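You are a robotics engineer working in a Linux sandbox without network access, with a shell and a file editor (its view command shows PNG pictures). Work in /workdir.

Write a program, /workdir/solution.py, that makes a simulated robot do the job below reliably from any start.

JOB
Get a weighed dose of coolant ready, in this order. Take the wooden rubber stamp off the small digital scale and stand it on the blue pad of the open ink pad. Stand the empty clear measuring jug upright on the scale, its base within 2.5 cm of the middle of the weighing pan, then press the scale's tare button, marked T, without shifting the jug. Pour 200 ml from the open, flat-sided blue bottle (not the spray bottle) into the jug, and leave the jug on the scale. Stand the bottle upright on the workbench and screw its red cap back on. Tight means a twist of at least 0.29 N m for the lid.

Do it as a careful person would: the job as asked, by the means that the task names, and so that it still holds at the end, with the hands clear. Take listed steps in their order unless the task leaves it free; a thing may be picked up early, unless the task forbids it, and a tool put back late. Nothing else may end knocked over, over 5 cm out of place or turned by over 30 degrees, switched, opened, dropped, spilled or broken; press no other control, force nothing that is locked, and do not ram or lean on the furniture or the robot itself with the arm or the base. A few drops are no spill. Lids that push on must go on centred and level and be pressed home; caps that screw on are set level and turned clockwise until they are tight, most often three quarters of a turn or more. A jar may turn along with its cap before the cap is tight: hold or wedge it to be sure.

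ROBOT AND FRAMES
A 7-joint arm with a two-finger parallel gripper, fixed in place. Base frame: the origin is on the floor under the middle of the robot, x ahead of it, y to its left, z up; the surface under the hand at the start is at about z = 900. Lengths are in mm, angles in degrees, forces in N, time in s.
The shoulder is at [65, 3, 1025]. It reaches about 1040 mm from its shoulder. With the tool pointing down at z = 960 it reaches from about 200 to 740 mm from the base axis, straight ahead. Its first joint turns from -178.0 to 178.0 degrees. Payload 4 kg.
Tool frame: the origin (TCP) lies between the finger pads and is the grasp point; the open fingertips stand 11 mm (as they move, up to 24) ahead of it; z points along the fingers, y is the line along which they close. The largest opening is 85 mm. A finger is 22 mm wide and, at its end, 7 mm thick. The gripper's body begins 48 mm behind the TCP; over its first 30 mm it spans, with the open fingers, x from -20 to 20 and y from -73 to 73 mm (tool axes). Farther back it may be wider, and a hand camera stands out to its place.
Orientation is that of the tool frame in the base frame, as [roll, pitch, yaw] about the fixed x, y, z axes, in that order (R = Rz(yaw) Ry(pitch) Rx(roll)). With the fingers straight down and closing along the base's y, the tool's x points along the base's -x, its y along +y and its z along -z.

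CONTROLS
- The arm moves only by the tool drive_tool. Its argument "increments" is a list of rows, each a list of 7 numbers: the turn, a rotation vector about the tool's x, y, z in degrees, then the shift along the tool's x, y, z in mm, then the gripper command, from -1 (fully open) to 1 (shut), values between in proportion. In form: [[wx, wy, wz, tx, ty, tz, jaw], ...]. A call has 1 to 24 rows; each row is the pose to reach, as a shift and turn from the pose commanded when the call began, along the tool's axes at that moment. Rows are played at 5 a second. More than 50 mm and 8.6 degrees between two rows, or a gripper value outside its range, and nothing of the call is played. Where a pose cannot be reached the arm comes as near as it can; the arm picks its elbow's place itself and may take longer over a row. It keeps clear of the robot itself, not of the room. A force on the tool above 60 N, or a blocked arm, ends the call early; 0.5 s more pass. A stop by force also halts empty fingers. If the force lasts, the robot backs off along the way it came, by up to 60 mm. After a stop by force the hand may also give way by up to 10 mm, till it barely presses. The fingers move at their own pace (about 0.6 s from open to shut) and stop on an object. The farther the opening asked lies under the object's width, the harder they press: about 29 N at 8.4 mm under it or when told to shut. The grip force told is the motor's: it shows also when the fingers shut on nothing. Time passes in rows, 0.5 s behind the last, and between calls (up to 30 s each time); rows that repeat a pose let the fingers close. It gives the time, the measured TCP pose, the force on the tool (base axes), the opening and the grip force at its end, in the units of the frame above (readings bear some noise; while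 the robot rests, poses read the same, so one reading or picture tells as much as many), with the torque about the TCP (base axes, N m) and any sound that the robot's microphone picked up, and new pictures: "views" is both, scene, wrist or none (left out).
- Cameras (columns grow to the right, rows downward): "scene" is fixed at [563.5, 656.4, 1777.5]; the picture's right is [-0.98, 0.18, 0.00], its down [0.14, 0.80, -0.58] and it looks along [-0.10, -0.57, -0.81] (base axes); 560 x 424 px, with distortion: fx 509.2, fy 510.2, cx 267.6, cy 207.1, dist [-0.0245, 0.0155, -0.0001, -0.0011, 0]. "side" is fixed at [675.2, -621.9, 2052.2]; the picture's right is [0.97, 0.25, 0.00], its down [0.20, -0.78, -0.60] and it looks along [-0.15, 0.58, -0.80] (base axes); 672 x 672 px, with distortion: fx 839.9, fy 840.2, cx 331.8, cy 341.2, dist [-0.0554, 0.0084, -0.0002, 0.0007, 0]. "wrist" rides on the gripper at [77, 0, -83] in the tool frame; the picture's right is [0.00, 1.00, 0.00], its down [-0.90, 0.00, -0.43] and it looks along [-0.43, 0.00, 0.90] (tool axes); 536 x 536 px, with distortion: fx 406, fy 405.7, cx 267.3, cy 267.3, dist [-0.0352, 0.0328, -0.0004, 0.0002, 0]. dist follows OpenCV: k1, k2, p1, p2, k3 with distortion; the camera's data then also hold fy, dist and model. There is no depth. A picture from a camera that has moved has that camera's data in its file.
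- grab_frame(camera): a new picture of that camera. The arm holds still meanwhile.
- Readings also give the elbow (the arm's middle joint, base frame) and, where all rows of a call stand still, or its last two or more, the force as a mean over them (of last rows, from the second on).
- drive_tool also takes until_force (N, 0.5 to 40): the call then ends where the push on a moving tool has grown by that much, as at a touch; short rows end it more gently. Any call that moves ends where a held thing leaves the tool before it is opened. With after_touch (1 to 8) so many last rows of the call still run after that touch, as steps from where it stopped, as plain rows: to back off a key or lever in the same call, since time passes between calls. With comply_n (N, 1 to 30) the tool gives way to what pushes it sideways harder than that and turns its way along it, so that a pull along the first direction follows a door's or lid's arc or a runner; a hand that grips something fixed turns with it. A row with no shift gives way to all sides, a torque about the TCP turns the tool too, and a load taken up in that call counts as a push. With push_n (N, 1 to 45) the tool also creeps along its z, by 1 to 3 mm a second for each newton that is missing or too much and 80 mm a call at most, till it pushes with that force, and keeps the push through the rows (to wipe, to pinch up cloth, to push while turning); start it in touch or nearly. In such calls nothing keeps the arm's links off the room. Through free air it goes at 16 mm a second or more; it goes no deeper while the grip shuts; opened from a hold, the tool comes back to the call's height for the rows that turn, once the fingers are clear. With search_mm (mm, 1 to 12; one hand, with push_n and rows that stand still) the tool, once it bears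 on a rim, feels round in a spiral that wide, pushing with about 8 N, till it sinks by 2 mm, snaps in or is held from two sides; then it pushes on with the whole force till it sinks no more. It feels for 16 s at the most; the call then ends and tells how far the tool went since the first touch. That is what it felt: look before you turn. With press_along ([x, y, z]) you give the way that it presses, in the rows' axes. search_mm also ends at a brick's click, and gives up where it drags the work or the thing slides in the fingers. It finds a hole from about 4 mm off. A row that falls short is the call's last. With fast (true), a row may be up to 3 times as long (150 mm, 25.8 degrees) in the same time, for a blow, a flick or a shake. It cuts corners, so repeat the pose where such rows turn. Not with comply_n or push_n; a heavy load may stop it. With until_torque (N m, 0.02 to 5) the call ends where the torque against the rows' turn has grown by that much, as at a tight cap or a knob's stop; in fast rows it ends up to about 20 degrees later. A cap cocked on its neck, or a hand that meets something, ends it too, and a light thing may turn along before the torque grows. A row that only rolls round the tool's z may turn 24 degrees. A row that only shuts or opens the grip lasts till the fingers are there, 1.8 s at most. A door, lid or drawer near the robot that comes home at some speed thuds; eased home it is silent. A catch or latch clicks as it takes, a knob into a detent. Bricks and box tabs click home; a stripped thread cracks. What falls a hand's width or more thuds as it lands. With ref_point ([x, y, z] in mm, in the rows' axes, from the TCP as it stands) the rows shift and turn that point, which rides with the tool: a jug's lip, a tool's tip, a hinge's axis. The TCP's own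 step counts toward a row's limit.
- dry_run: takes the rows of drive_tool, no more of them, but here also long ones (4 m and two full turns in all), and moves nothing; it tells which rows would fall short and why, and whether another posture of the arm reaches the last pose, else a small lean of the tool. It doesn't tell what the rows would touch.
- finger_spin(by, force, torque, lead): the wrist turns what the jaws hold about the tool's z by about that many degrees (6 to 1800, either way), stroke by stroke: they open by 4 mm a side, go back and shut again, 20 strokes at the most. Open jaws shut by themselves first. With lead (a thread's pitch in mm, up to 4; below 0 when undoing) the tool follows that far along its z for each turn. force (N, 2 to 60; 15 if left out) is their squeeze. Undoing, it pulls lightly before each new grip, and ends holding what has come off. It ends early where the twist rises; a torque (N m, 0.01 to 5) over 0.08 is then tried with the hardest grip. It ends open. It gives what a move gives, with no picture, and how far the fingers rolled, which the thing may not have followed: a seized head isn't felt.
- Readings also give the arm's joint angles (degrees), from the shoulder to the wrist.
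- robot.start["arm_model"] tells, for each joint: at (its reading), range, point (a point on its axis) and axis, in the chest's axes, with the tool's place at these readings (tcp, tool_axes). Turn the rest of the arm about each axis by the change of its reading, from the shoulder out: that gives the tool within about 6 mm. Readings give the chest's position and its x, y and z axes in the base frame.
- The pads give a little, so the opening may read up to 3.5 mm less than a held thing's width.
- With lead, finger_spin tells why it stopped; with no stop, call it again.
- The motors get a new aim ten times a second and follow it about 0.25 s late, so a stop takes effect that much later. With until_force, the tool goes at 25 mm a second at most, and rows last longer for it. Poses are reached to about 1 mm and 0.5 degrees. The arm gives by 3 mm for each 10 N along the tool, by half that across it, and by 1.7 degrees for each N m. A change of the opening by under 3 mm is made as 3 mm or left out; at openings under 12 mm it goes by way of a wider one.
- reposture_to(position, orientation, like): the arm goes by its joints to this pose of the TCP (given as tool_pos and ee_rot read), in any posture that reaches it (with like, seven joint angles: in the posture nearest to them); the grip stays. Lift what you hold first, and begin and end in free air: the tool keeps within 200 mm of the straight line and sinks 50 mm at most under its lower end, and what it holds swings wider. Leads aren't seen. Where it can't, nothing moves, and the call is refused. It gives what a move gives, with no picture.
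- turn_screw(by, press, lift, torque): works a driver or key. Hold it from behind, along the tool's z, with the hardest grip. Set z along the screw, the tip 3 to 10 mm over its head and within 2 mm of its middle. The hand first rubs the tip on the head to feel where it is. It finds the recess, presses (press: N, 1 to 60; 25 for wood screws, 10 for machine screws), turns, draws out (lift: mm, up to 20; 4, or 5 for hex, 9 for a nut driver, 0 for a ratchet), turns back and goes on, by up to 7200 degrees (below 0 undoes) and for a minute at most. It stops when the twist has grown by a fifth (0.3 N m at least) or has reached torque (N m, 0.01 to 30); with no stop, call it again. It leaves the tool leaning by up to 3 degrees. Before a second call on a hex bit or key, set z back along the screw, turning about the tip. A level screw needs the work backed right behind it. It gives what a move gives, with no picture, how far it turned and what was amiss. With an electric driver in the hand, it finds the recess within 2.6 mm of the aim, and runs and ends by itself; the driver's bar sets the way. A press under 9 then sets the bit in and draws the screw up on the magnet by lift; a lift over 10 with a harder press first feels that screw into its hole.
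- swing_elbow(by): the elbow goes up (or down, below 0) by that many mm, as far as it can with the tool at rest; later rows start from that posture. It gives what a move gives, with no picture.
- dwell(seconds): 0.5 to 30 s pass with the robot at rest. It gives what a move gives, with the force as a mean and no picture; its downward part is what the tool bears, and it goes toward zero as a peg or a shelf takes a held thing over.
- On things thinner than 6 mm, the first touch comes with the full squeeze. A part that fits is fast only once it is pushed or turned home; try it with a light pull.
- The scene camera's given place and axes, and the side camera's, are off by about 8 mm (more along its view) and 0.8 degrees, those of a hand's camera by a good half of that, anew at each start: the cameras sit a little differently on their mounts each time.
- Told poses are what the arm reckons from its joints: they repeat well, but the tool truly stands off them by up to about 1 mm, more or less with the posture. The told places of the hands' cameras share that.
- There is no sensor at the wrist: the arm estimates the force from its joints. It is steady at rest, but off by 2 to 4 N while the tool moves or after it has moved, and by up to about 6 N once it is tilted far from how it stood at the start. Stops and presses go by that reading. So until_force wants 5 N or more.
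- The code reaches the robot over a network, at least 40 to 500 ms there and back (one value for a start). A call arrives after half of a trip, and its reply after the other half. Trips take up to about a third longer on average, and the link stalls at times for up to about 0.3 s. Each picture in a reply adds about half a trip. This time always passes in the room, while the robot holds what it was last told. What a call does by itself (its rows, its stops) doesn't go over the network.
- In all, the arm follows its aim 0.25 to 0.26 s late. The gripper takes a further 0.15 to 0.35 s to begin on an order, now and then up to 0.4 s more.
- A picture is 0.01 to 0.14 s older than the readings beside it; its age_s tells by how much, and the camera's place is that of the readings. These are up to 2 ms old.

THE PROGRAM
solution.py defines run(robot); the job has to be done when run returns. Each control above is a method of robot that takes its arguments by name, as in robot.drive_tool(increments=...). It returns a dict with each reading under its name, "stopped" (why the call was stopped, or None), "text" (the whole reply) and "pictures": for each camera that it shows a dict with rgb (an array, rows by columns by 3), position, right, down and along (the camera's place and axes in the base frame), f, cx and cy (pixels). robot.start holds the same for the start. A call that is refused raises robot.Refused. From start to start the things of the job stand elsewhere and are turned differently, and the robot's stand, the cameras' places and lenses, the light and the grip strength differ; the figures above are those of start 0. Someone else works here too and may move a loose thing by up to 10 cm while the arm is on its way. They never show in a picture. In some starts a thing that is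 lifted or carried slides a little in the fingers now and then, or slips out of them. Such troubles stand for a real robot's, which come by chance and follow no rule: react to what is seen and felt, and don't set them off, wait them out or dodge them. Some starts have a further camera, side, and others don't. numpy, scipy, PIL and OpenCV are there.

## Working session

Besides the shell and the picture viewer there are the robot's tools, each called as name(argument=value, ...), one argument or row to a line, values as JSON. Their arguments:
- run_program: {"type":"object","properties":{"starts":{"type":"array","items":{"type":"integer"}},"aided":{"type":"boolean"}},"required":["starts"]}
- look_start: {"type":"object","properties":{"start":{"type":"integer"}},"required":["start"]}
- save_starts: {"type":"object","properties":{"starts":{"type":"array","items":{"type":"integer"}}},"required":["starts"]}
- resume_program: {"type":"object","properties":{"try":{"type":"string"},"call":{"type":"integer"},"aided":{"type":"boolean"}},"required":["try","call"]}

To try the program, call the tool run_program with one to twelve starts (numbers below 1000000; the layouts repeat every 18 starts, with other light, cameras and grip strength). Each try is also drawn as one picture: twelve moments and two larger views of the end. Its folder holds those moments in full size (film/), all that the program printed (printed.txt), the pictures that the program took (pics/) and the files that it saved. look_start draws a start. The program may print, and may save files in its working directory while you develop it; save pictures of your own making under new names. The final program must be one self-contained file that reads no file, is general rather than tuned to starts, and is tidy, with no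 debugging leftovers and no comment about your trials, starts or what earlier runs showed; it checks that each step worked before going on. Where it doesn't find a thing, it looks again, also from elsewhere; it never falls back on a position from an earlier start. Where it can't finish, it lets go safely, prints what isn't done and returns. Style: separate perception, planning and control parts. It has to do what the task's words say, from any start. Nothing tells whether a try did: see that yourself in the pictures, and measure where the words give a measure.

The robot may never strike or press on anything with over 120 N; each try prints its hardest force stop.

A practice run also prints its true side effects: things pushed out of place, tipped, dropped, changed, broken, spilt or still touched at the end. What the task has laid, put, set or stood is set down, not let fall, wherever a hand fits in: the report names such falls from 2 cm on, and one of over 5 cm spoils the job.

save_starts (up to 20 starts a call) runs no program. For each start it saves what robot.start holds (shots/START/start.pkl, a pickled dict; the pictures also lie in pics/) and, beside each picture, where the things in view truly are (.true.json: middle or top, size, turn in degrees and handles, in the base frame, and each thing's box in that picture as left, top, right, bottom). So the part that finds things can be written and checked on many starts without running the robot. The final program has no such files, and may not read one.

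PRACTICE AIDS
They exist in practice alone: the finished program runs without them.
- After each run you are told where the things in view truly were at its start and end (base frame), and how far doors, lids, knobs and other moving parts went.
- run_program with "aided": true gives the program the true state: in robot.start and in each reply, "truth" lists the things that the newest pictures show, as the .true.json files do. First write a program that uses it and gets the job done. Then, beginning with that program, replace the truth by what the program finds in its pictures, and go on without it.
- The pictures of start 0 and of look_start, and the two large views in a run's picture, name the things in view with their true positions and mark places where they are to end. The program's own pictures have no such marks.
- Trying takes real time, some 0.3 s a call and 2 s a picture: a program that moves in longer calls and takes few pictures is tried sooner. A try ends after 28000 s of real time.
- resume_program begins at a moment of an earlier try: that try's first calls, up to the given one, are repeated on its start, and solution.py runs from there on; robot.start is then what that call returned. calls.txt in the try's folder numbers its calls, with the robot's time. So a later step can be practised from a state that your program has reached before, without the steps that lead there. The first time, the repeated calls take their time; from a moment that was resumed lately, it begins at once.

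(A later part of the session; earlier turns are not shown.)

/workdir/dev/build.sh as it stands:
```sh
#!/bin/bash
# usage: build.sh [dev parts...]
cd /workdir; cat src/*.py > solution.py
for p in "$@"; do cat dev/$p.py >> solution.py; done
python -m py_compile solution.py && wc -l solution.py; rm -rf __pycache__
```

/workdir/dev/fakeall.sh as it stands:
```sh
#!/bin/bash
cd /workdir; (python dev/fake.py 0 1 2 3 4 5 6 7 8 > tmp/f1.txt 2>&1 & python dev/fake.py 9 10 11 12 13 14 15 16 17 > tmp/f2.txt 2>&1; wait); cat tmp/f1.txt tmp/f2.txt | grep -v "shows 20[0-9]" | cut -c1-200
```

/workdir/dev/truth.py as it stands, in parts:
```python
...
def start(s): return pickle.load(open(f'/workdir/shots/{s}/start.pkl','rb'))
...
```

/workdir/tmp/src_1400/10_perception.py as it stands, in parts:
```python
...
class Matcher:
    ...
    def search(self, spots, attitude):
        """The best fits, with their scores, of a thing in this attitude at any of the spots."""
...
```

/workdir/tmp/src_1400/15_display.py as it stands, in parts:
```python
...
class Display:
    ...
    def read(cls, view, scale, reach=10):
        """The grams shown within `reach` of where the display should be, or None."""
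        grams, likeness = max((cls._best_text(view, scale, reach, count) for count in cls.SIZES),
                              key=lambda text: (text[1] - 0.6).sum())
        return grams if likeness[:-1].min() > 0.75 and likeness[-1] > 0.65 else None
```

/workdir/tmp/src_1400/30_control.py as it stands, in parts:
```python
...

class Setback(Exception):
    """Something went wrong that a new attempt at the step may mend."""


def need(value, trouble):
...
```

```bash
cd /workdir && cp tmp/src_1400/*.py src/ && dev/build.sh && awk 'length>120' solution.py; python -m pyflakes solution.py; dev/fakeall.sh; dev/build.sh rec watch
```

```text
1956 solution.py
== 0 time 353 worst (19, 'arm', 0, 248) ['restand bottle', (13, 95)] {'bottle': 110, 'cap': 292} 0 cpu 2
== 1 time 357 worst (23, 'hand', 0, 238) ['restand bottle', (13, 95)] {'bottle': 110, 'cap': 373} 0 cpu 2
== 2 time 328 worst (19, 'arm', 1, 22) [(13, 95)] {'bottle': 110, 'cap': 300} 0 cpu 3
== 3 time 368 worst (-14, 'arm', 0, 0) ['restand bottle', (-13, 95)] {'bottle': 295, 'cap': 313} 0 cpu 8
== 4 time 360 worst (23, 'hand', 0, 231) ['restand bottle', (13, 89)] {'bottle': 249, 'cap': 308} 0 cpu 2
== 5 time 378 worst (18, 'arm', 10, 35) ['restand bottle', (13, 86)] {'bottle': 161, 'cap': 300} 0 cpu 8
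== 6 time 364 worst (21, 'arm', 6, 23) ['restand bottle', (13, 89)] {'bottle': 228, 'cap': 297} 0 cpu 2
== 7 time 364 worst (24, 'hand', 0, 240) ['restand bottle', (-13, 95)] {'bottle': 261, 'cap': 296} 0 cpu 6
== 8 time 362 worst (21, 'arm', 6, 24) ['restand bottle', (13, 89)] {'bottle': 229, 'cap': 514} 0 cpu 4
== 9 time 342 worst (-25, 'arm', 0, 0) ['restand bottle', (13, 95)] {'bottle': 110, 'cap': 311} 0 cpu 4
== 10 time 363 worst (20, 'arm', 29, 122) ['restand bottle', (13, 95)] {'bottle': 110, 'cap': 330} 0 cpu 6
== 11 time 361 worst (23, 'hand', 0, 231) ['restand bottle', (13, 89)] {'bottle': 212, 'cap': 298} 0 cpu 4
Setback: there is no room to take the bottle.
== 12 time 389 worst (23, 'hand', 0, 264) ['restand bottle', 'restand bottle', (13, 95)] {'bottle': 253, 'cap': 292} 0 cpu 49
== 13 time 379 worst (24, 'hand', 0, 247) ['restand bottle', (-13, 95)] {'bottle': 339, 'cap': 313} 0 cpu 8
== 14 time 376 worst (19, 'arm', 4, 245) ['restand bottle', (13, 89)] {'bottle': 212, 'cap': 303} 0 cpu 7
== 15 time 360 worst (23, 'hand', 0, 234) ['restand bottle', (13, 92)] {'bottle': 213, 'cap': 352} 0 cpu 6
== 16 time 350 worst (18, 'arm', 27, 42) ['restand bottle', (13, 95)] {'bottle': 110, 'cap': 294} 0 cpu 2
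== 17 time 379 worst (23, 'hand', 0, 245) ['restand bottle', (13, 92)] {'bottle': 208, 'cap': 299} 0 cpu 6
2058 solution.py
python3.13: No module named pyflakes
```

run_program(
  starts=[2026,2025,2011,82,81,85],
  aided=true,
)

```text
start 2026: the program ran to its end; ended at 465 s after 232 calls; force stops 0; side effects: none; picture: runs/037_start2026/film.png
truly, at the start (base frame, mm): rubber stamp middle [378.0, 279.0, 957.0], turned 45.0 degrees; ink top [492.0, 613.0, 914.0], turned 175.0 degrees; measuring jug middle [307.0, 790.0, 972.0], turned 45.0 degrees; bench scale pan top [378.0, 279.0, 918.0], turned -45.0 degrees; bench scale tare button middle [343.0, 166.0, 919.0], slid to -0.0 (shut 0.0, open 2.0); coolant bottle middle [177.0, 496.0, 1011.0], turned 143.0 degrees; workbench top top [471.0, 443.0, 900.0], turned -45.0 degrees; bench scale middle [365.0, 266.0, 909.0], turned -45.0 degrees; lid middle [78.0, 460.0, 911.0], turned 45.0 degrees
truly, at the end (base frame, mm): rubber stamp middle [495.0, 615.0, 953.0], turned -7.0 degrees; ink top [492.0, 613.0, 914.0], turned 175.0 degrees; measuring jug middle [394.0, 289.0, 990.0], turned 38.0 degrees; bench scale pan top [378.0, 279.0, 918.0], turned -45.0 degrees; bench scale tare button middle [343.0, 166.0, 919.0], slid to -0.0 (shut 0.0, open 2.0); coolant bottle middle [281.0, 467.0, 1011.0], turned 165.0 degrees; workbench top top [471.0, 443.0, 900.0], turned -45.0 degrees
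truly, parts that move: bench scale tare button slides from 0 (shut) to 2 (open) mm: -0 at the start, -0 to 1.7 on the way, -0 at the end; folder bending handle turns from 0 (shut) to 100 (open) degrees: -0 at the start, -0 to -0 on the way, -0 at the end; folder clamp turns from 0 (shut) to 80 (open) degrees: 80 at the start, 80 to 80 on the way, 80 at the end; degreaser bottle trigger turns from 0 (shut) to 20 (open) degrees: -0 at the start, -0 to -0 on the way, -0 at the end; middle workbench drawer slides from 0 (shut) to 445 (open) mm: 0 at the start, 0 to 0 on the way, 0 at the end; top right parts cabinet drawer slides from 0 (shut) to 125 (open) mm: 0 at the start, 0 to 0 on the way, 0 at the end; middle right parts cabinet drawer slides from 0 (shut) to 125 (open) mm: 0 at the start, 0 to 0 on the way, 0 at the end; bottom right parts cabinet drawer slides from 0 (shut) to 125 (open) mm: 0 at the start, 0 to 0 on the way, 0 at the end
    60 survey {'scale': 2.6, 'pad': 3.1, 'stamp': 2.3, 'bottle': 2.0, 'cap': 1.2, 'jug': 3.7, 'folder': [-133.0, 492.0], 'spray': [403.0, -156.0]} mount [ 3.1 -3.  -4.3]
    294 squeeze 24.4 onset 72.5(73)=15 last 197 200 207 204 206 206 206 fallbacks 0 of 39
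The scale shows 206 g.
    444 dabs 4 turns 251-(256) 258+(7) 262+(6) 262+(2)
calls 233 pictures 92 clock 464.9 real 2130 cpu 55

start 2025: the program ran to its end; ended at 433 s after 230 calls; force stops 0; side effects: none; picture: runs/037_start2025/film.png
truly, at the start (base frame, mm): rubber stamp middle [378.0, 208.0, 957.0], turned 45.0 degrees; ink top [470.0, 430.0, 914.0], turned 20.0 degrees; measuring jug middle [310.0, 727.0, 972.0], turned 45.0 degrees; bench scale pan top [378.0, 208.0, 918.0], turned -45.0 degrees; bench scale tare button middle [343.0, 95.0, 919.0], slid to -0.0 (shut 0.0, open 2.0); coolant bottle middle [240.0, 286.0, 1011.0], turned 56.0 degrees; workbench top top [471.0, 372.0, 900.0], turned -45.0 degrees; lid middle [78.0, 389.0, 911.0], turned 45.0 degrees; folder bending handle middle [5.0, 528.0, 962.0], turned to -0.0 degrees (shut 0.0, open 100.0); folder clamp middle [153.0, 676.0, 1064.0], turned to 80.0 degrees (shut 0.0, open 80.0)
truly, at the end (base frame, mm): rubber stamp middle [472.0, 431.0, 953.0], turned 20.0 degrees; ink top [470.0, 430.0, 914.0], turned 20.0 degrees; measuring jug middle [386.0, 215.0, 990.0], turned 47.0 degrees; bench scale pan top [378.0, 208.0, 918.0], turned -45.0 degrees; bench scale tare button middle [343.0, 95.0, 919.0], slid to -0.0 (shut 0.0, open 2.0); coolant bottle middle [298.0, 380.0, 1011.0], turned -41.0 degrees; workbench top top [471.0, 372.0, 900.0], turned -45.0 degrees
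truly, parts that move: bench scale tare button slides from 0 (shut) to 2 (open) mm: -0 at the start, -0 to 1.3 on the way, -0 at the end; folder bending handle turns from 0 (shut) to 100 (open) degrees: -0 at the start, -0 to -0 on the way, -0 at the end; folder clamp turns from 0 (shut) to 80 (open) degrees: 80 at the start, 80 to 80 on the way, 80 at the end; top right parts cabinet drawer slides from 0 (shut) to 125 (open) mm: 0 at the start, 0 to 0 on the way, 0 at the end; middle right parts cabinet drawer slides from 0 (shut) to 125 (open) mm: 0 at the start, 0 to 0 on the way, 0 at the end; bottom right parts cabinet drawer slides from 0 (shut) to 125 (open) mm: 0 at the start, 0 to 0 on the way, 0 at the end; press lever turns from 0 (shut) to 80 (open) degrees: -0 at the start, -0 to -0 on the way, -0 at the end; press ram slides from 0 (shut) to 69 (open) mm: 0 at the start, 0 to 0 on the way, 0 at the end
    57 survey {'scale': 2.1, 'pad': 1.6, 'stamp': 2.0, 'bottle': 1.6, 'cap': 1.2, 'jug': 3.7, 'folder': [-134.0, 490.0], 'spray': [402.0, -155.0]} mount [-2.4  3.9  0.9]
    266 squeeze 36.0 onset 71.0(70)=2 last 195 199 203 206 201 201 201 fallbacks 0 of 40
The scale shows 201 g.
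    413 dabs 6 turns 255-(248) 263+(8) 263+(1) 264+(2)
calls 231 pictures 93 clock 432.5 real 2079 cpu 50

start 2011: the program ran to its end; ended at 437 s after 307 calls; force stops 0; side effects: none; picture: runs/037_start2011/film.png
truly, at the start (base frame, mm): rubber stamp middle [364.0, 130.0, 957.0], turned 0.0 degrees; ink top [553.0, 191.0, 914.0], turned -136.0 degrees; measuring jug middle [791.0, 291.0, 972.0], turned 0.0 degrees; bench scale pan top [364.0, 130.0, 918.0], turned -90.0 degrees; bench scale tare button middle [260.0, 75.0, 919.0], slid to -0.0 (shut 0.0, open 2.0); coolant bottle middle [467.0, 454.0, 1011.0], turned -2.0 degrees; workbench top top [546.0, 180.0, 900.0], turned -90.0 degrees; bench scale middle [346.0, 130.0, 909.0], turned -90.0 degrees; thick steel plate middle [326.0, -160.0, 901.0], turned 91.0 degrees; sanding block middle [526.0, -180.0, 915.0], turned 80.0 degrees; ink pad middle [578.0, 165.0, 908.0], turned -136.0 degrees; sponge middle [646.0, -20.0, 916.0]
truly, at the end (base frame, mm): rubber stamp middle [554.0, 190.0, 953.0], turned 44.0 degrees; ink top [553.0, 191.0, 914.0], turned -136.0 degrees; measuring jug middle [378.0, 130.0, 990.0], turned -1.0 degrees; bench scale pan top [364.0, 130.0, 918.0], turned -90.0 degrees; bench scale tare button middle [260.0, 75.0, 919.0], slid to -0.0 (shut 0.0, open 2.0); coolant bottle middle [419.0, 374.0, 1011.0], turned -44.0 degrees; workbench top top [546.0, 180.0, 900.0], turned -90.0 degrees
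truly, parts that move: bench scale tare button slides from 0 (shut) to 2 (open) mm: -0 at the start, -0 to 1.5 on the way, -0 at the end; degreaser bottle trigger turns from 0 (shut) to 20 (open) degrees: -0 at the start, -0 to -0 on the way, -0 at the end; folder bending handle turns from 0 (shut) to 100 (open) degrees: -0 at the start, -0 to -0 on the way, -0 at the end; folder clamp turns from 0 (shut) to 80 (open) degrees: 80 at the start, 80 to 80 on the way, 80 at the end; middle workbench drawer slides from 0 (shut) to 445 (open) mm: 0 at the start, 0 to 0 on the way, 0 at the end
    60 survey {'scale': 2.2, 'pad': 1.4, 'stamp': 1.6, 'bottle': 1.5, 'cap': 1.9, 'jug': 2.5, 'folder': [-133.0, 492.0], 'spray': [402.0, -157.0]} mount [ 2.1  3.4 15. ]
    280 squeeze 40.8 onset 71.0(71)=10** last 201** 196** 201** 202** 202** 202** 202** fallbacks 36 of 40
The scale shows 202 g.
    419 dabs 4 turns 253-(256) 260+(8) 270+(24) 270+(7)
calls 308 pictures 165 clock 436.5 real 2377 cpu 66

start 82: the program ran to its end; ended at 430 s after 223 calls; force stops 0; side effects: none; picture: runs/037_start82/film.png
truly, at the start (base frame, mm): rubber stamp middle [378.0, 279.0, 957.0], turned 45.0 degrees; ink top [492.0, 613.0, 914.0], turned 175.0 degrees; measuring jug middle [307.0, 790.0, 972.0], turned 45.0 degrees; bench scale pan top [378.0, 279.0, 918.0], turned -45.0 degrees; bench scale tare button middle [343.0, 166.0, 919.0], slid to -0.0 (shut 0.0, open 2.0); coolant bottle middle [177.0, 496.0, 1011.0], turned 143.0 degrees; workbench top top [471.0, 443.0, 900.0], turned -45.0 degrees; bench scale middle [365.0, 266.0, 909.0], turned -45.0 degrees; lid middle [78.0, 460.0, 911.0], turned 45.0 degrees
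truly, at the end (base frame, mm): rubber stamp middle [494.0, 613.0, 953.0], turned -6.0 degrees; ink top [492.0, 613.0, 914.0], turned 175.0 degrees; measuring jug middle [391.0, 291.0, 990.0], turned 43.0 degrees; bench scale tare button middle [343.0, 166.0, 919.0], slid to -0.0 (shut 0.0, open 2.0); coolant bottle middle [281.0, 469.0, 1011.0], turned 153.0 degrees; workbench top top [471.0, 443.0, 900.0], turned -45.0 degrees
truly, parts that move: bench scale tare button slides from 0 (shut) to 2 (open) mm: -0 at the start, -0 to 1.7 on the way, -0 at the end; folder bending handle turns from 0 (shut) to 100 (open) degrees: -0 at the start, -0 to -0 on the way, -0 at the end; folder clamp turns from 0 (shut) to 80 (open) degrees: 80 at the start, 80 to 80 on the way, 80 at the end; degreaser bottle trigger turns from 0 (shut) to 20 (open) degrees: -0 at the start, -0 to -0 on the way, -0 at the end; top right parts cabinet drawer slides from 0 (shut) to 125 (open) mm: 0 at the start, 0 to 0 on the way, 0 at the end; middle right parts cabinet drawer slides from 0 (shut) to 125 (open) mm: 0 at the start, 0 to 0 on the way, 0 at the end; bottom right parts cabinet drawer slides from 0 (shut) to 125 (open) mm: 0 at the start, 0 to 0 on the way, 0 at the end
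    57 survey {'scale': 2.8, 'pad': 0.7, 'stamp': 2.4, 'bottle': 0.6, 'cap': 1.2, 'jug': 2.5, 'folder': [-134.0, 491.0], 'spray': [403.0, -155.0]} mount [2.  1.2 5.2]
    270 squeeze 22.0 onset 72.5(72)=18 last 195 200 207 211 206 206 206 fallbacks 0 of 39
The scale shows 206 g.
Setback: not where it was: the bottle.
    300 locate bottle moved 12 error [-1.4 -1.4  0. ] tilt 0
    410 dabs 1 turns 254-(256) 263+(12) 265+(6) 270+(18)
calls 224 pictures 93 clock 429.3 real 1978 cpu 50

start 81: the program ran to its end; ended at 505 s after 277 calls; force stops 0; side effects: none; picture: runs/037_start81/film.png
truly, at the start (base frame, mm): rubber stamp middle [378.0, 208.0, 957.0], turned 45.0 degrees; ink top [470.0, 430.0, 914.0], turned 20.0 degrees; measuring jug middle [310.0, 727.0, 972.0], turned 45.0 degrees; bench scale pan top [378.0, 208.0, 918.0], turned -45.0 degrees; bench scale tare button middle [343.0, 95.0, 919.0], slid to -0.0 (shut 0.0, open 2.0); coolant bottle middle [240.0, 286.0, 1011.0], turned 56.0 degrees; workbench top top [471.0, 372.0, 900.0], turned -45.0 degrees; bench scale middle [365.0, 195.0, 909.0], turned -45.0 degrees; thick steel plate middle [556.0, -24.0, 901.0], turned 136.0 degrees
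truly, at the end (base frame, mm): rubber stamp middle [468.0, 431.0, 953.0], turned 17.0 degrees; ink top [470.0, 430.0, 914.0], turned 20.0 degrees; measuring jug middle [388.0, 216.0, 990.0], turned 48.0 degrees; bench scale pan top [378.0, 208.0, 918.0], turned -45.0 degrees; bench scale tare button middle [343.0, 95.0, 919.0], slid to -0.0 (shut 0.0, open 2.0); coolant bottle middle [284.0, 384.0, 1011.0], turned -81.0 degrees; workbench top top [471.0, 372.0, 900.0], turned -45.0 degrees
truly, parts that move: bench scale tare button slides from 0 (shut) to 2 (open) mm: -0 at the start, -0 to 1.4 on the way, -0 at the end; folder bending handle turns from 0 (shut) to 100 (open) degrees: -0 at the start, -0 to -0 on the way, -0 at the end; folder clamp turns from 0 (shut) to 80 (open) degrees: 80 at the start, 80 to 80 on the way, 80 at the end; degreaser bottle trigger turns from 0 (shut) to 20 (open) degrees: -0 at the start, -0 to -0 on the way, -0 at the end; top right parts cabinet drawer slides from 0 (shut) to 125 (open) mm: 0 at the start, 0 to 0 on the way, 0 at the end; middle right parts cabinet drawer slides from 0 (shut) to 125 (open) mm: 0 at the start, 0 to 0 on the way, 0 at the end; bottom right parts cabinet drawer slides from 0 (shut) to 125 (open) mm: 0 at the start, 0 to 0 on the way, 0 at the end; middle middle parts cabinet drawer slides from 0 (shut) to 125 (open) mm: 0 at the start, 0 to 0 on the way, 0 at the end
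    62 survey {'scale': 2.5, 'pad': 1.2, 'stamp': 2.1, 'bottle': 1.5, 'cap': 2.1, 'jug': 4.1, 'folder': [-133.0, 490.0], 'spray': [401.0, -155.0]} mount [-2.1  3.   1. ]
    264 squeeze 29.9 onset 71.0(72)=6 last 198 199 202 203 198 198 198 fallbacks 0 of 40
The scale shows 198 g.
    485 dabs 17 turns 251-(249) 263-(43) 263+(4) 263+(2) 263-(44) 264+(8)
calls 278 pictures 97 clock 504.2 real 2121 cpu 47

start 85: the program ran to its end; ended at 453 s after 237 calls; force stops 0; side effects: none; picture: runs/037_start85/film.png
truly, at the start (base frame, mm): rubber stamp middle [364.0, 130.0, 957.0], turned 0.0 degrees; ink top [553.0, 191.0, 914.0], turned -136.0 degrees; measuring jug middle [791.0, 291.0, 972.0], turned 0.0 degrees; bench scale pan top [364.0, 130.0, 918.0], turned -90.0 degrees; bench scale tare button middle [260.0, 75.0, 919.0], slid to -0.0 (shut 0.0, open 2.0); coolant bottle middle [467.0, 454.0, 1011.0], turned -2.0 degrees; workbench top top [546.0, 180.0, 900.0], turned -90.0 degrees; lid middle [280.0, 470.0, 911.0], turned 0.0 degrees; folder bending handle middle [327.0, 620.0, 962.0], turned to -0.0 degrees (shut 0.0, open 100.0)
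truly, at the end (base frame, mm): rubber stamp middle [555.0, 188.0, 953.0], turned 46.0 degrees; ink top [553.0, 191.0, 914.0], turned -136.0 degrees; measuring jug middle [384.0, 126.0, 990.0], turned -7.0 degrees; bench scale pan top [364.0, 130.0, 918.0], turned -90.0 degrees; bench scale tare button middle [260.0, 75.0, 919.0], slid to -0.0 (shut 0.0, open 2.0); coolant bottle middle [387.0, 380.0, 1011.0], turned -41.0 degrees; workbench top top [546.0, 180.0, 900.0], turned -90.0 degrees
truly, parts that move: bench scale tare button slides from 0 (shut) to 2 (open) mm: -0 at the start, -0 to 1.6 on the way, -0 at the end; folder bending handle turns from 0 (shut) to 100 (open) degrees: -0 at the start, -0 to -0 on the way, -0 at the end; degreaser bottle trigger turns from 0 (shut) to 20 (open) degrees: -0 at the start, -0 to -0 on the way, -0 at the end; folder clamp turns from 0 (shut) to 80 (open) degrees: 80 at the start, 80 to 80 on the way, 80 at the end
    58 survey {'scale': 1.0, 'pad': 1.4, 'stamp': 1.4, 'bottle': 2.1, 'cap': 1.4, 'jug': 0.4, 'folder': [-133.0, 492.0], 'spray': [402.0, -157.0]} mount [ 1.9 -1.3 -7.9]
    278 squeeze 39.4 onset 71.0(72)=3 last 196 200 204 206 201 201 201 fallbacks 0 of 38
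The scale shows 201 g.
    435 dabs 1 turns 257-(254) 260+(4) 261-(46) 261+(7) 261+(8)
calls 238 pictures 93 clock 452.2 real 2019 cpu 57
```

```bash
cd /workdir; grep -c -E "REFUSED|body|blocked" runs/037_*/trace.txt; grep -h -o "heard: [a-z, ]*" runs/037_*/trace.txt | sort | uniq -c; python - <<'EOF'
import glob,re,numpy as np
for f in sorted(glob.glob('runs/037*/trace.txt')):
    out=[]; miss=0
    for l in open(f):
        m=re.search(r' F(\[.*?\])',l)
        if m and 'twist' not in l:
            F=np.linalg.norm(eval(m[1]))
            if F>9: out.append((l.split()[0],l.split()[1][-32:],round(F)))
        m=re.search(r'miss (\d+)',l)
        if m: miss=max(miss,int(m[1]))
    print(f[5:19],'miss',miss,out[:8])
EOF
grep -E "seat_cap/feel" runs/037_start81/trace.txt | cut -c1-130; grep -B3 -m1 "seat_cap" runs/037_start81/trace.txt | cut -c1-200
```

```text
runs/037_start2011/trace.txt:0
runs/037_start2025/trace.txt:0
runs/037_start2026/trace.txt:0
runs/037_start81/trace.txt:0
runs/037_start82/trace.txt:0
runs/037_start85/trace.txt:0
      6 heard: click
037_start2011/ miss 6 [('78', 'restand/transfer/take/move/drive', 9), ('79', 'tand/transfer/advance/move/drive', 9), ('99', 'pour/follow/repose', 10), ('120', 'pour/pour/drive', 9), ('122', 'pour/pour/drive', 9), ('129', 'pour/pour/drive', 9), ('135', 'pour/pour/drive', 10), ('138', 'pour/pour/drive', 10)]
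037_start2025/ miss 26 [('98', 'pour/swing_to/glide/drive', 9), ('105', 'pour/pour/drive', 9)]
037_start2026/ miss 7 [('77', 'tand/transfer/advance/move/drive', 9), ('78', 'tand/transfer/advance/move/drive', 9), ('96', 'pour/take/move/drive', 10), ('97', 'pour/follow/repose', 11), ('98', 'pour/follow/repose', 10), ('99', 'pour/follow/repose', 10), ('100', 'pour/swing_to/glide/drive', 10), ('104', 'pour/swing_to/glide/drive', 11)]
037_start81/tr miss 25 [('77', 'restand/transfer/take/move/drive', 9), ('78', 'tand/transfer/advance/move/drive', 11), ('95', 'pour/take/move/drive', 9), ('96', 'pour/follow/repose', 10), ('97', 'pour/swing_to/glide/drive', 10), ('101', 'pour/swing_to/glide/drive', 10), ('105', 'pour/pour/hold_still', 10), ('106', 'pour/pour/drive', 9)]
037_start82/tr miss 7 [('74', 'restand/transfer/take/move/drive', 10), ('75', 'tand/transfer/advance/move/drive', 10), ('76', 'tand/transfer/advance/move/drive', 9), ('78', 'tand/transfer/advance/move/drive', 11), ('79', 'estand/transfer/lower/move/drive', 10), ('94', 'pour/take/move/drive', 12), ('95', 'pour/follow/repose', 13), ('96', 'pour/swing_to/glide/drive', 13)]
037_start85/tr miss 8 [('79', 'tand/transfer/advance/move/drive', 9), ('80', 'tand/transfer/advance/move/drive', 10), ('81', 'tand/transfer/advance/move/drive', 10), ('98', 'pour/take/move/drive', 11), ('99', 'pour/follow/repose', 10), ('111', 'pour/pour/drive', 9), ('112', 'pour/pour/drive', 9), ('113', 'pour/pour/drive', 9)]
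169 put_cap_on/seat_cap/feel/drive 315.8 drive_ p[290.5, 383.3, 1152.2] F[1.6, 1.7, 3.7] Mz0.26 gap 39.2/30.1 q[22, 37, -82, 63, 3
171 put_cap_on/seat_cap/feel/drive 318.9 drive_ p[289.9, 383.0, 1152.3] F[4.1, 1.3, 1.8] Mz0.0 gap 39.2/29.9 q[22, 36, -82, 63, 38
173 put_cap_on/seat_cap/feel/drive 321.6 drive_ p[290.2, 381.9, 1154.0] F[3.1, 1.3, 2.5] Mz0.14 gap 39.2/30.0 q[22, 36, -81, 63, 3
175 put_cap_on/seat_cap/feel/drive 324.6 drive_ p[291.2, 383.9, 1151.9] F[2.8, 0.2, 1.3] Mz0.16 gap 39.2/29.2 q[22, 36, -81, 62, 3
177 put_cap_on/seat_cap/feel/drive 327.7 drive_ p[289.6, 383.1, 1152.1] F[2.1, -0.7, 1.9] Mz0.13 gap 39.2/29.9 q[22, 36, -81, 63, 
179 put_cap_on/seat_cap/feel/drive 330.8 drive_ p[292.0, 381.8, 1152.1] F[-0.2, 1.8, 2.5] Mz0.05 gap 39.2/29.6 q[22, 36, -81, 63, 
181 put_cap_on/seat_cap/feel/drive 334.0 drive_ p[289.9, 384.5, 1152.2] F[0.4, 2.8, 1.0] Mz0.09 gap 39.2/29.4 q[23, 36, -80, 63, 3
183 put_cap_on/seat_cap/feel/drive 337.1 drive_ p[289.2, 381.8, 1152.1] F[1.6, 2.8, 2.6] Mz0.18 gap 39.2/30.0 q[22, 36, -81, 63, 3
185 put_cap_on/seat_cap/feel/drive 340.3 drive_ p[292.9, 383.5, 1151.9] F[1.7, 0.5, 1.5] Mz0.1 gap 39.2/29.3 q[22, 36, -80, 62, 37
187 put_cap_on/seat_cap/feel/drive 343.4 drive_ p[288.4, 383.8, 1152.3] F[1.1, 0.0, 3.2] Mz0.17 gap 39.2/29.6 q[23, 36, -80, 63, 3
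189 put_cap_on/seat_cap/feel/drive 346.4 drive_ p[291.6, 381.4, 1152.0] F[1.3, -0.1, 2.6] Mz0.05 gap 39.2/29.5 q[22, 36, -80, 63, 
191 put_cap_on/seat_cap/feel/drive 349.4 drive_ p[291.5, 384.6, 1151.9] F[-0.1, 0.7, 1.6] Mz0.13 gap 39.2/29.5 q[23, 36, -80, 62, 
193 put_cap_on/seat_cap/feel/drive 352.4 drive_ p[287.7, 382.3, 1152.0] F[1.3, 1.9, 1.7] Mz0.22 gap 39.2/29.3 q[22, 36, -80, 63, 3
195 put_cap_on/seat_cap/feel/drive 355.4 drive_ p[293.2, 382.0, 1152.1] F[0.8, 2.1, 3.9] Mz0.02 gap 39.2/29.7 q[22, 36, -80, 63, 3
197 put_cap_on/seat_cap/feel/drive 358.6 drive_ p[289.1, 385.3, 1152.1] F[3.5, -0.7, 2.7] Mz0.27 gap 39.2/29.4 q[23, 36, -79, 62, 
199 put_cap_on/seat_cap/feel/drive 361.7 drive_ p[290.3, 380.6, 1152.1] F[1.8, 1.9, 2.3] Mz0.18 gap 39.2/30.0 q[22, 35, -79, 63, 3
201 put_cap_on/seat_cap/feel/drive 366.3 drive_ p[292.5, 384.6, 1136.5] F[1.0, 1.1, 2.9] Mz-0.03 gap 39.2/29.5 q[22, 36, -79, 65, 
166 put_cap_on/travel/follow/repose 311.9 repost p[286.1, 368.8, 1186.1] F[-0.1, 2.7, -0.6] Mz0.13 gap 39.2/29.6 q[22, 35, -83, 58, 37, 112, 136]  miss 2
167 put_cap_on/confirm/look       picture wrist
## confirm {'bottle': 3.1} 
168 put_cap_on/seat_cap/move/drive 313.8 drive_ p[290.0, 383.3, 1159.2] F[1.9, -0.7, 1.5] Mz0.14 gap 39.2/29.3 q[23, 36, -82, 61, 38, 108, 135] 
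```

```bash
cd /workdir && cat src/15_display.py; dev/build.sh; cat > dev/lint.py <<'EOF'
import ast,re,collections
s=open('/workdir/solution.py').read(); L=s.split('\n')
for i,l in enumerate(L,1):
    if len(l)>120: print('long',i)
    if l!=l.rstrip(): print('trailing',i)
for m in re.finditer(r'\n{4,}',s): print('blank run at',s[:m.start()].count('\n')+1)
for m in re.finditer(r'[^\n]\n{1,2}(def|class) ',s): print('few blanks',s[:m.start()].count('\n')+2)
t=ast.parse(s); words=collections.Counter(re.findall(r'[A-Za-z_]\w*',s))
for n in ast.walk(t):
    name=n.name if isinstance(n,(ast.FunctionDef,ast.ClassDef)) else n.id if isinstance(n,ast.Name) and isinstance(n.ctx,ast.Store) else n.attr if isinstance(n,ast.Attribute) and isinstance(n.ctx,ast.Store) else None
    if name and words[name]<2: print('unused',name,n.lineno)
for f in ast.walk(t):
    if isinstance(f,ast.FunctionDef):
        loads={n.id for n in ast.walk(f) if isinstance(n,ast.Name) and isinstance(n.ctx,ast.Load)}
        for v in {n.id for n in ast.walk(f) if isinstance(n,ast.Name) and isinstance(n.ctx,ast.Store)}|{a.arg for a in f.args.args}:
            if v not in loads and v not in('_','self','cls'): print('unused local',f.name,v)
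print(re.findall(r'(?i)\b(dbg|debug|truth|trial|open\(|pickle|imwrite)',s))
EOF
python dev/lint.py
```

```text
def bow(x, y, half_width, half_height, first=0, last=360):
    angles = np.radians(np.linspace(first, last, 24))
    return list(zip(x + half_width * np.cos(angles), y + half_height * np.sin(angles)))


class Display:
    """Reads the grams off the scale."""

    PIXELS_PER_MM = 3.0
    PITCH = 11.39
    SIZES = {1: 1.06, 2: 1.06, 3: 0.98}     # mm for each unit of the strokes, by the number of digits
    STROKES = {
        "0": [bow(5.7, 8.2, 3.45, 5, 0, 180) + bow(5.7, 5.9, 3.45, 5, 180, 360) + [(9.15, 8.2)]],
        "1": [[(2.4, 11.2), (6.2, 13.1), (6.2, 1)], [(2.4, 1), (9.7, 1)]],
        "2": [bow(5.7, 10.1, 3.4, 3, 170, -35) + [(2.8, 3.2), (1.9, 1.1), (9.6, 1.1)]],
        "3": [bow(5.6, 10.3, 3.3, 2.9, 165, -100), bow(5.6, 4.1, 3.6, 3.1, 100, -165)],
        "4": [[(8.05, 1), (8.05, 13.1), (7.2, 13.1), (1.4, 4), (10.3, 3.9)]],
        "5": [[(9, 13.05), (2.7, 13.05), (2.3, 7.2)] + bow(5.7, 4.6, 3.7, 3.6, 130, -155)],
        "6": [bow(5.9, 4.6, 3.35, 3.7), bow(6, 6.9, 3.85, 6.3, 45, 215)],
        "7": [[(1.9, 12.9), (9.4, 12.9), (6.6, 8.2), (5.1, 4.6), (4.5, 1)]],
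        "8": [bow(5.7, 10.4, 3.2, 2.9), bow(5.7, 4.1, 3.55, 3.3)],
        "9": [bow(5.5, 9.5, 3.35, 3.7), bow(5.4, 7.2, 3.85, 6.3, 225, 395)],
        "g": [bow(5.8, 5.5, 3.6, 4.4), [(9.8, 9.8)] + bow(6.1, 0, 3.7, 3.4, 0, -145)],
    }

    @classmethod
    def _glyph(cls, sign, blur):
        """The picture of a sign, at the size at which the display is sampled."""
        fine = 3 * cls.PIXELS_PER_MM
        lines = [np.int32(fine * (np.array(stroke) - [-0.3, 15.2]) * [1, -1]) for stroke in cls.STROKES[sign]]
        image = cv2.polylines(np.zeros((round(20 * fine), round(12 * fine)), np.uint8), lines, False, 1)
        image = cv2.dilate(image, cv2.getStructuringElement(cv2.MORPH_ELLIPSE, (round(2.8 * fine), round(2.1 * fine))))
        return cv2.GaussianBlur(np.float32(image), (0, 0), max(blur, 0.4) * fine)[1::3, 1::3]

    @classmethod
    def _likeness(cls, ink, blur):
        """How like each sign the picture is at each place, whatever the slope of the glare."""
        glyphs = [cls._glyph(sign, blur) for sign in cls.STROKES]
        slopes = [(ramp - ramp.mean()) / norm(ramp - ramp.mean()) for ramp in np.indices(glyphs[0].shape, np.float32)]
        glyphs = [glyph - sum(slope * (slope * glyph).sum() for slope in slopes) for glyph in glyphs]
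        answers = np.array([cv2.matchTemplate(ink, pattern, cv2.TM_CCOEFF_NORMED) for pattern in slopes + glyphs])
        return answers[2:] / np.sqrt(np.maximum(1 - (answers[:2] ** 2).sum(0), 0.1))

    @classmethod
    def _best_text(cls, view, scale, reach, count):
        """The likeliest number of so many digits, and the likeness of each sign of its text."""
        step = cls.SIZES[count] / cls.PIXELS_PER_MM
        down, right = (np.arange(-half - reach, half + reach, step) for half in (13, 28))
        spots = DISPLAY - np.stack(np.meshgrid(down, right, [0], indexing="ij"), -1)[:, :, 0]
        light = np.exp(sample(view.tones, view.project(apply(scale, spots)))[..., 0])
        likeness = cls._likeness(light.mean() - light, 0.62 * view.mm_per_pixel(apply(scale, DISPLAY)))
        starts = [round(cls.PIXELS_PER_MM * cls.PITCH * place) for place in [*range(count), count + 0.5]]
        cells = [likeness[:, :, start:start + likeness.shape[2] - starts[-1]] for start in starts]
        best = np.array([cell[:10].max(0) for cell in cells[:-1]] + [cells[-1][10]])
        row, column = np.unravel_index(best.sum(0).argmax(), best.shape[1:])
        return int("".join(str(cell[:10, row, column].argmax()) for cell in cells[:-1])), best[:, row, column]

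    @classmethod
    def read(cls, view, scale, reach=10):
        """The grams shown within `reach` of where the display should be, or None."""
        grams, likeness = max((cls._best_text(view, scale, reach, count) for count in cls.SIZES),
                              key=lambda text: (text[1] - 0.6).sum())
        return grams if likeness[:-1].min() > 0.75 and likeness[-1] > 0.65 else None

1956 solution.py
blank run at 1440
few blanks 1327
few blanks 1515
[]
```

```bash
cd /workdir && python - <<'EOF'
import glob
F=sorted(glob.glob('src/*.py'))
for f in F:
    s=open(f).read().strip('\n')+'\n'+('' if f==F[-1] else '\n\n')
    s=s.replace('=\n\nclass Setback','=\n\n\nclass Setback')
    open(f,'w').write(s)
EOF
dev/build.sh; python dev/lint.py; rm -rf tmp/src_1410; cp -r src tmp/src_1410
```

```text
1958 solution.py
[]
```

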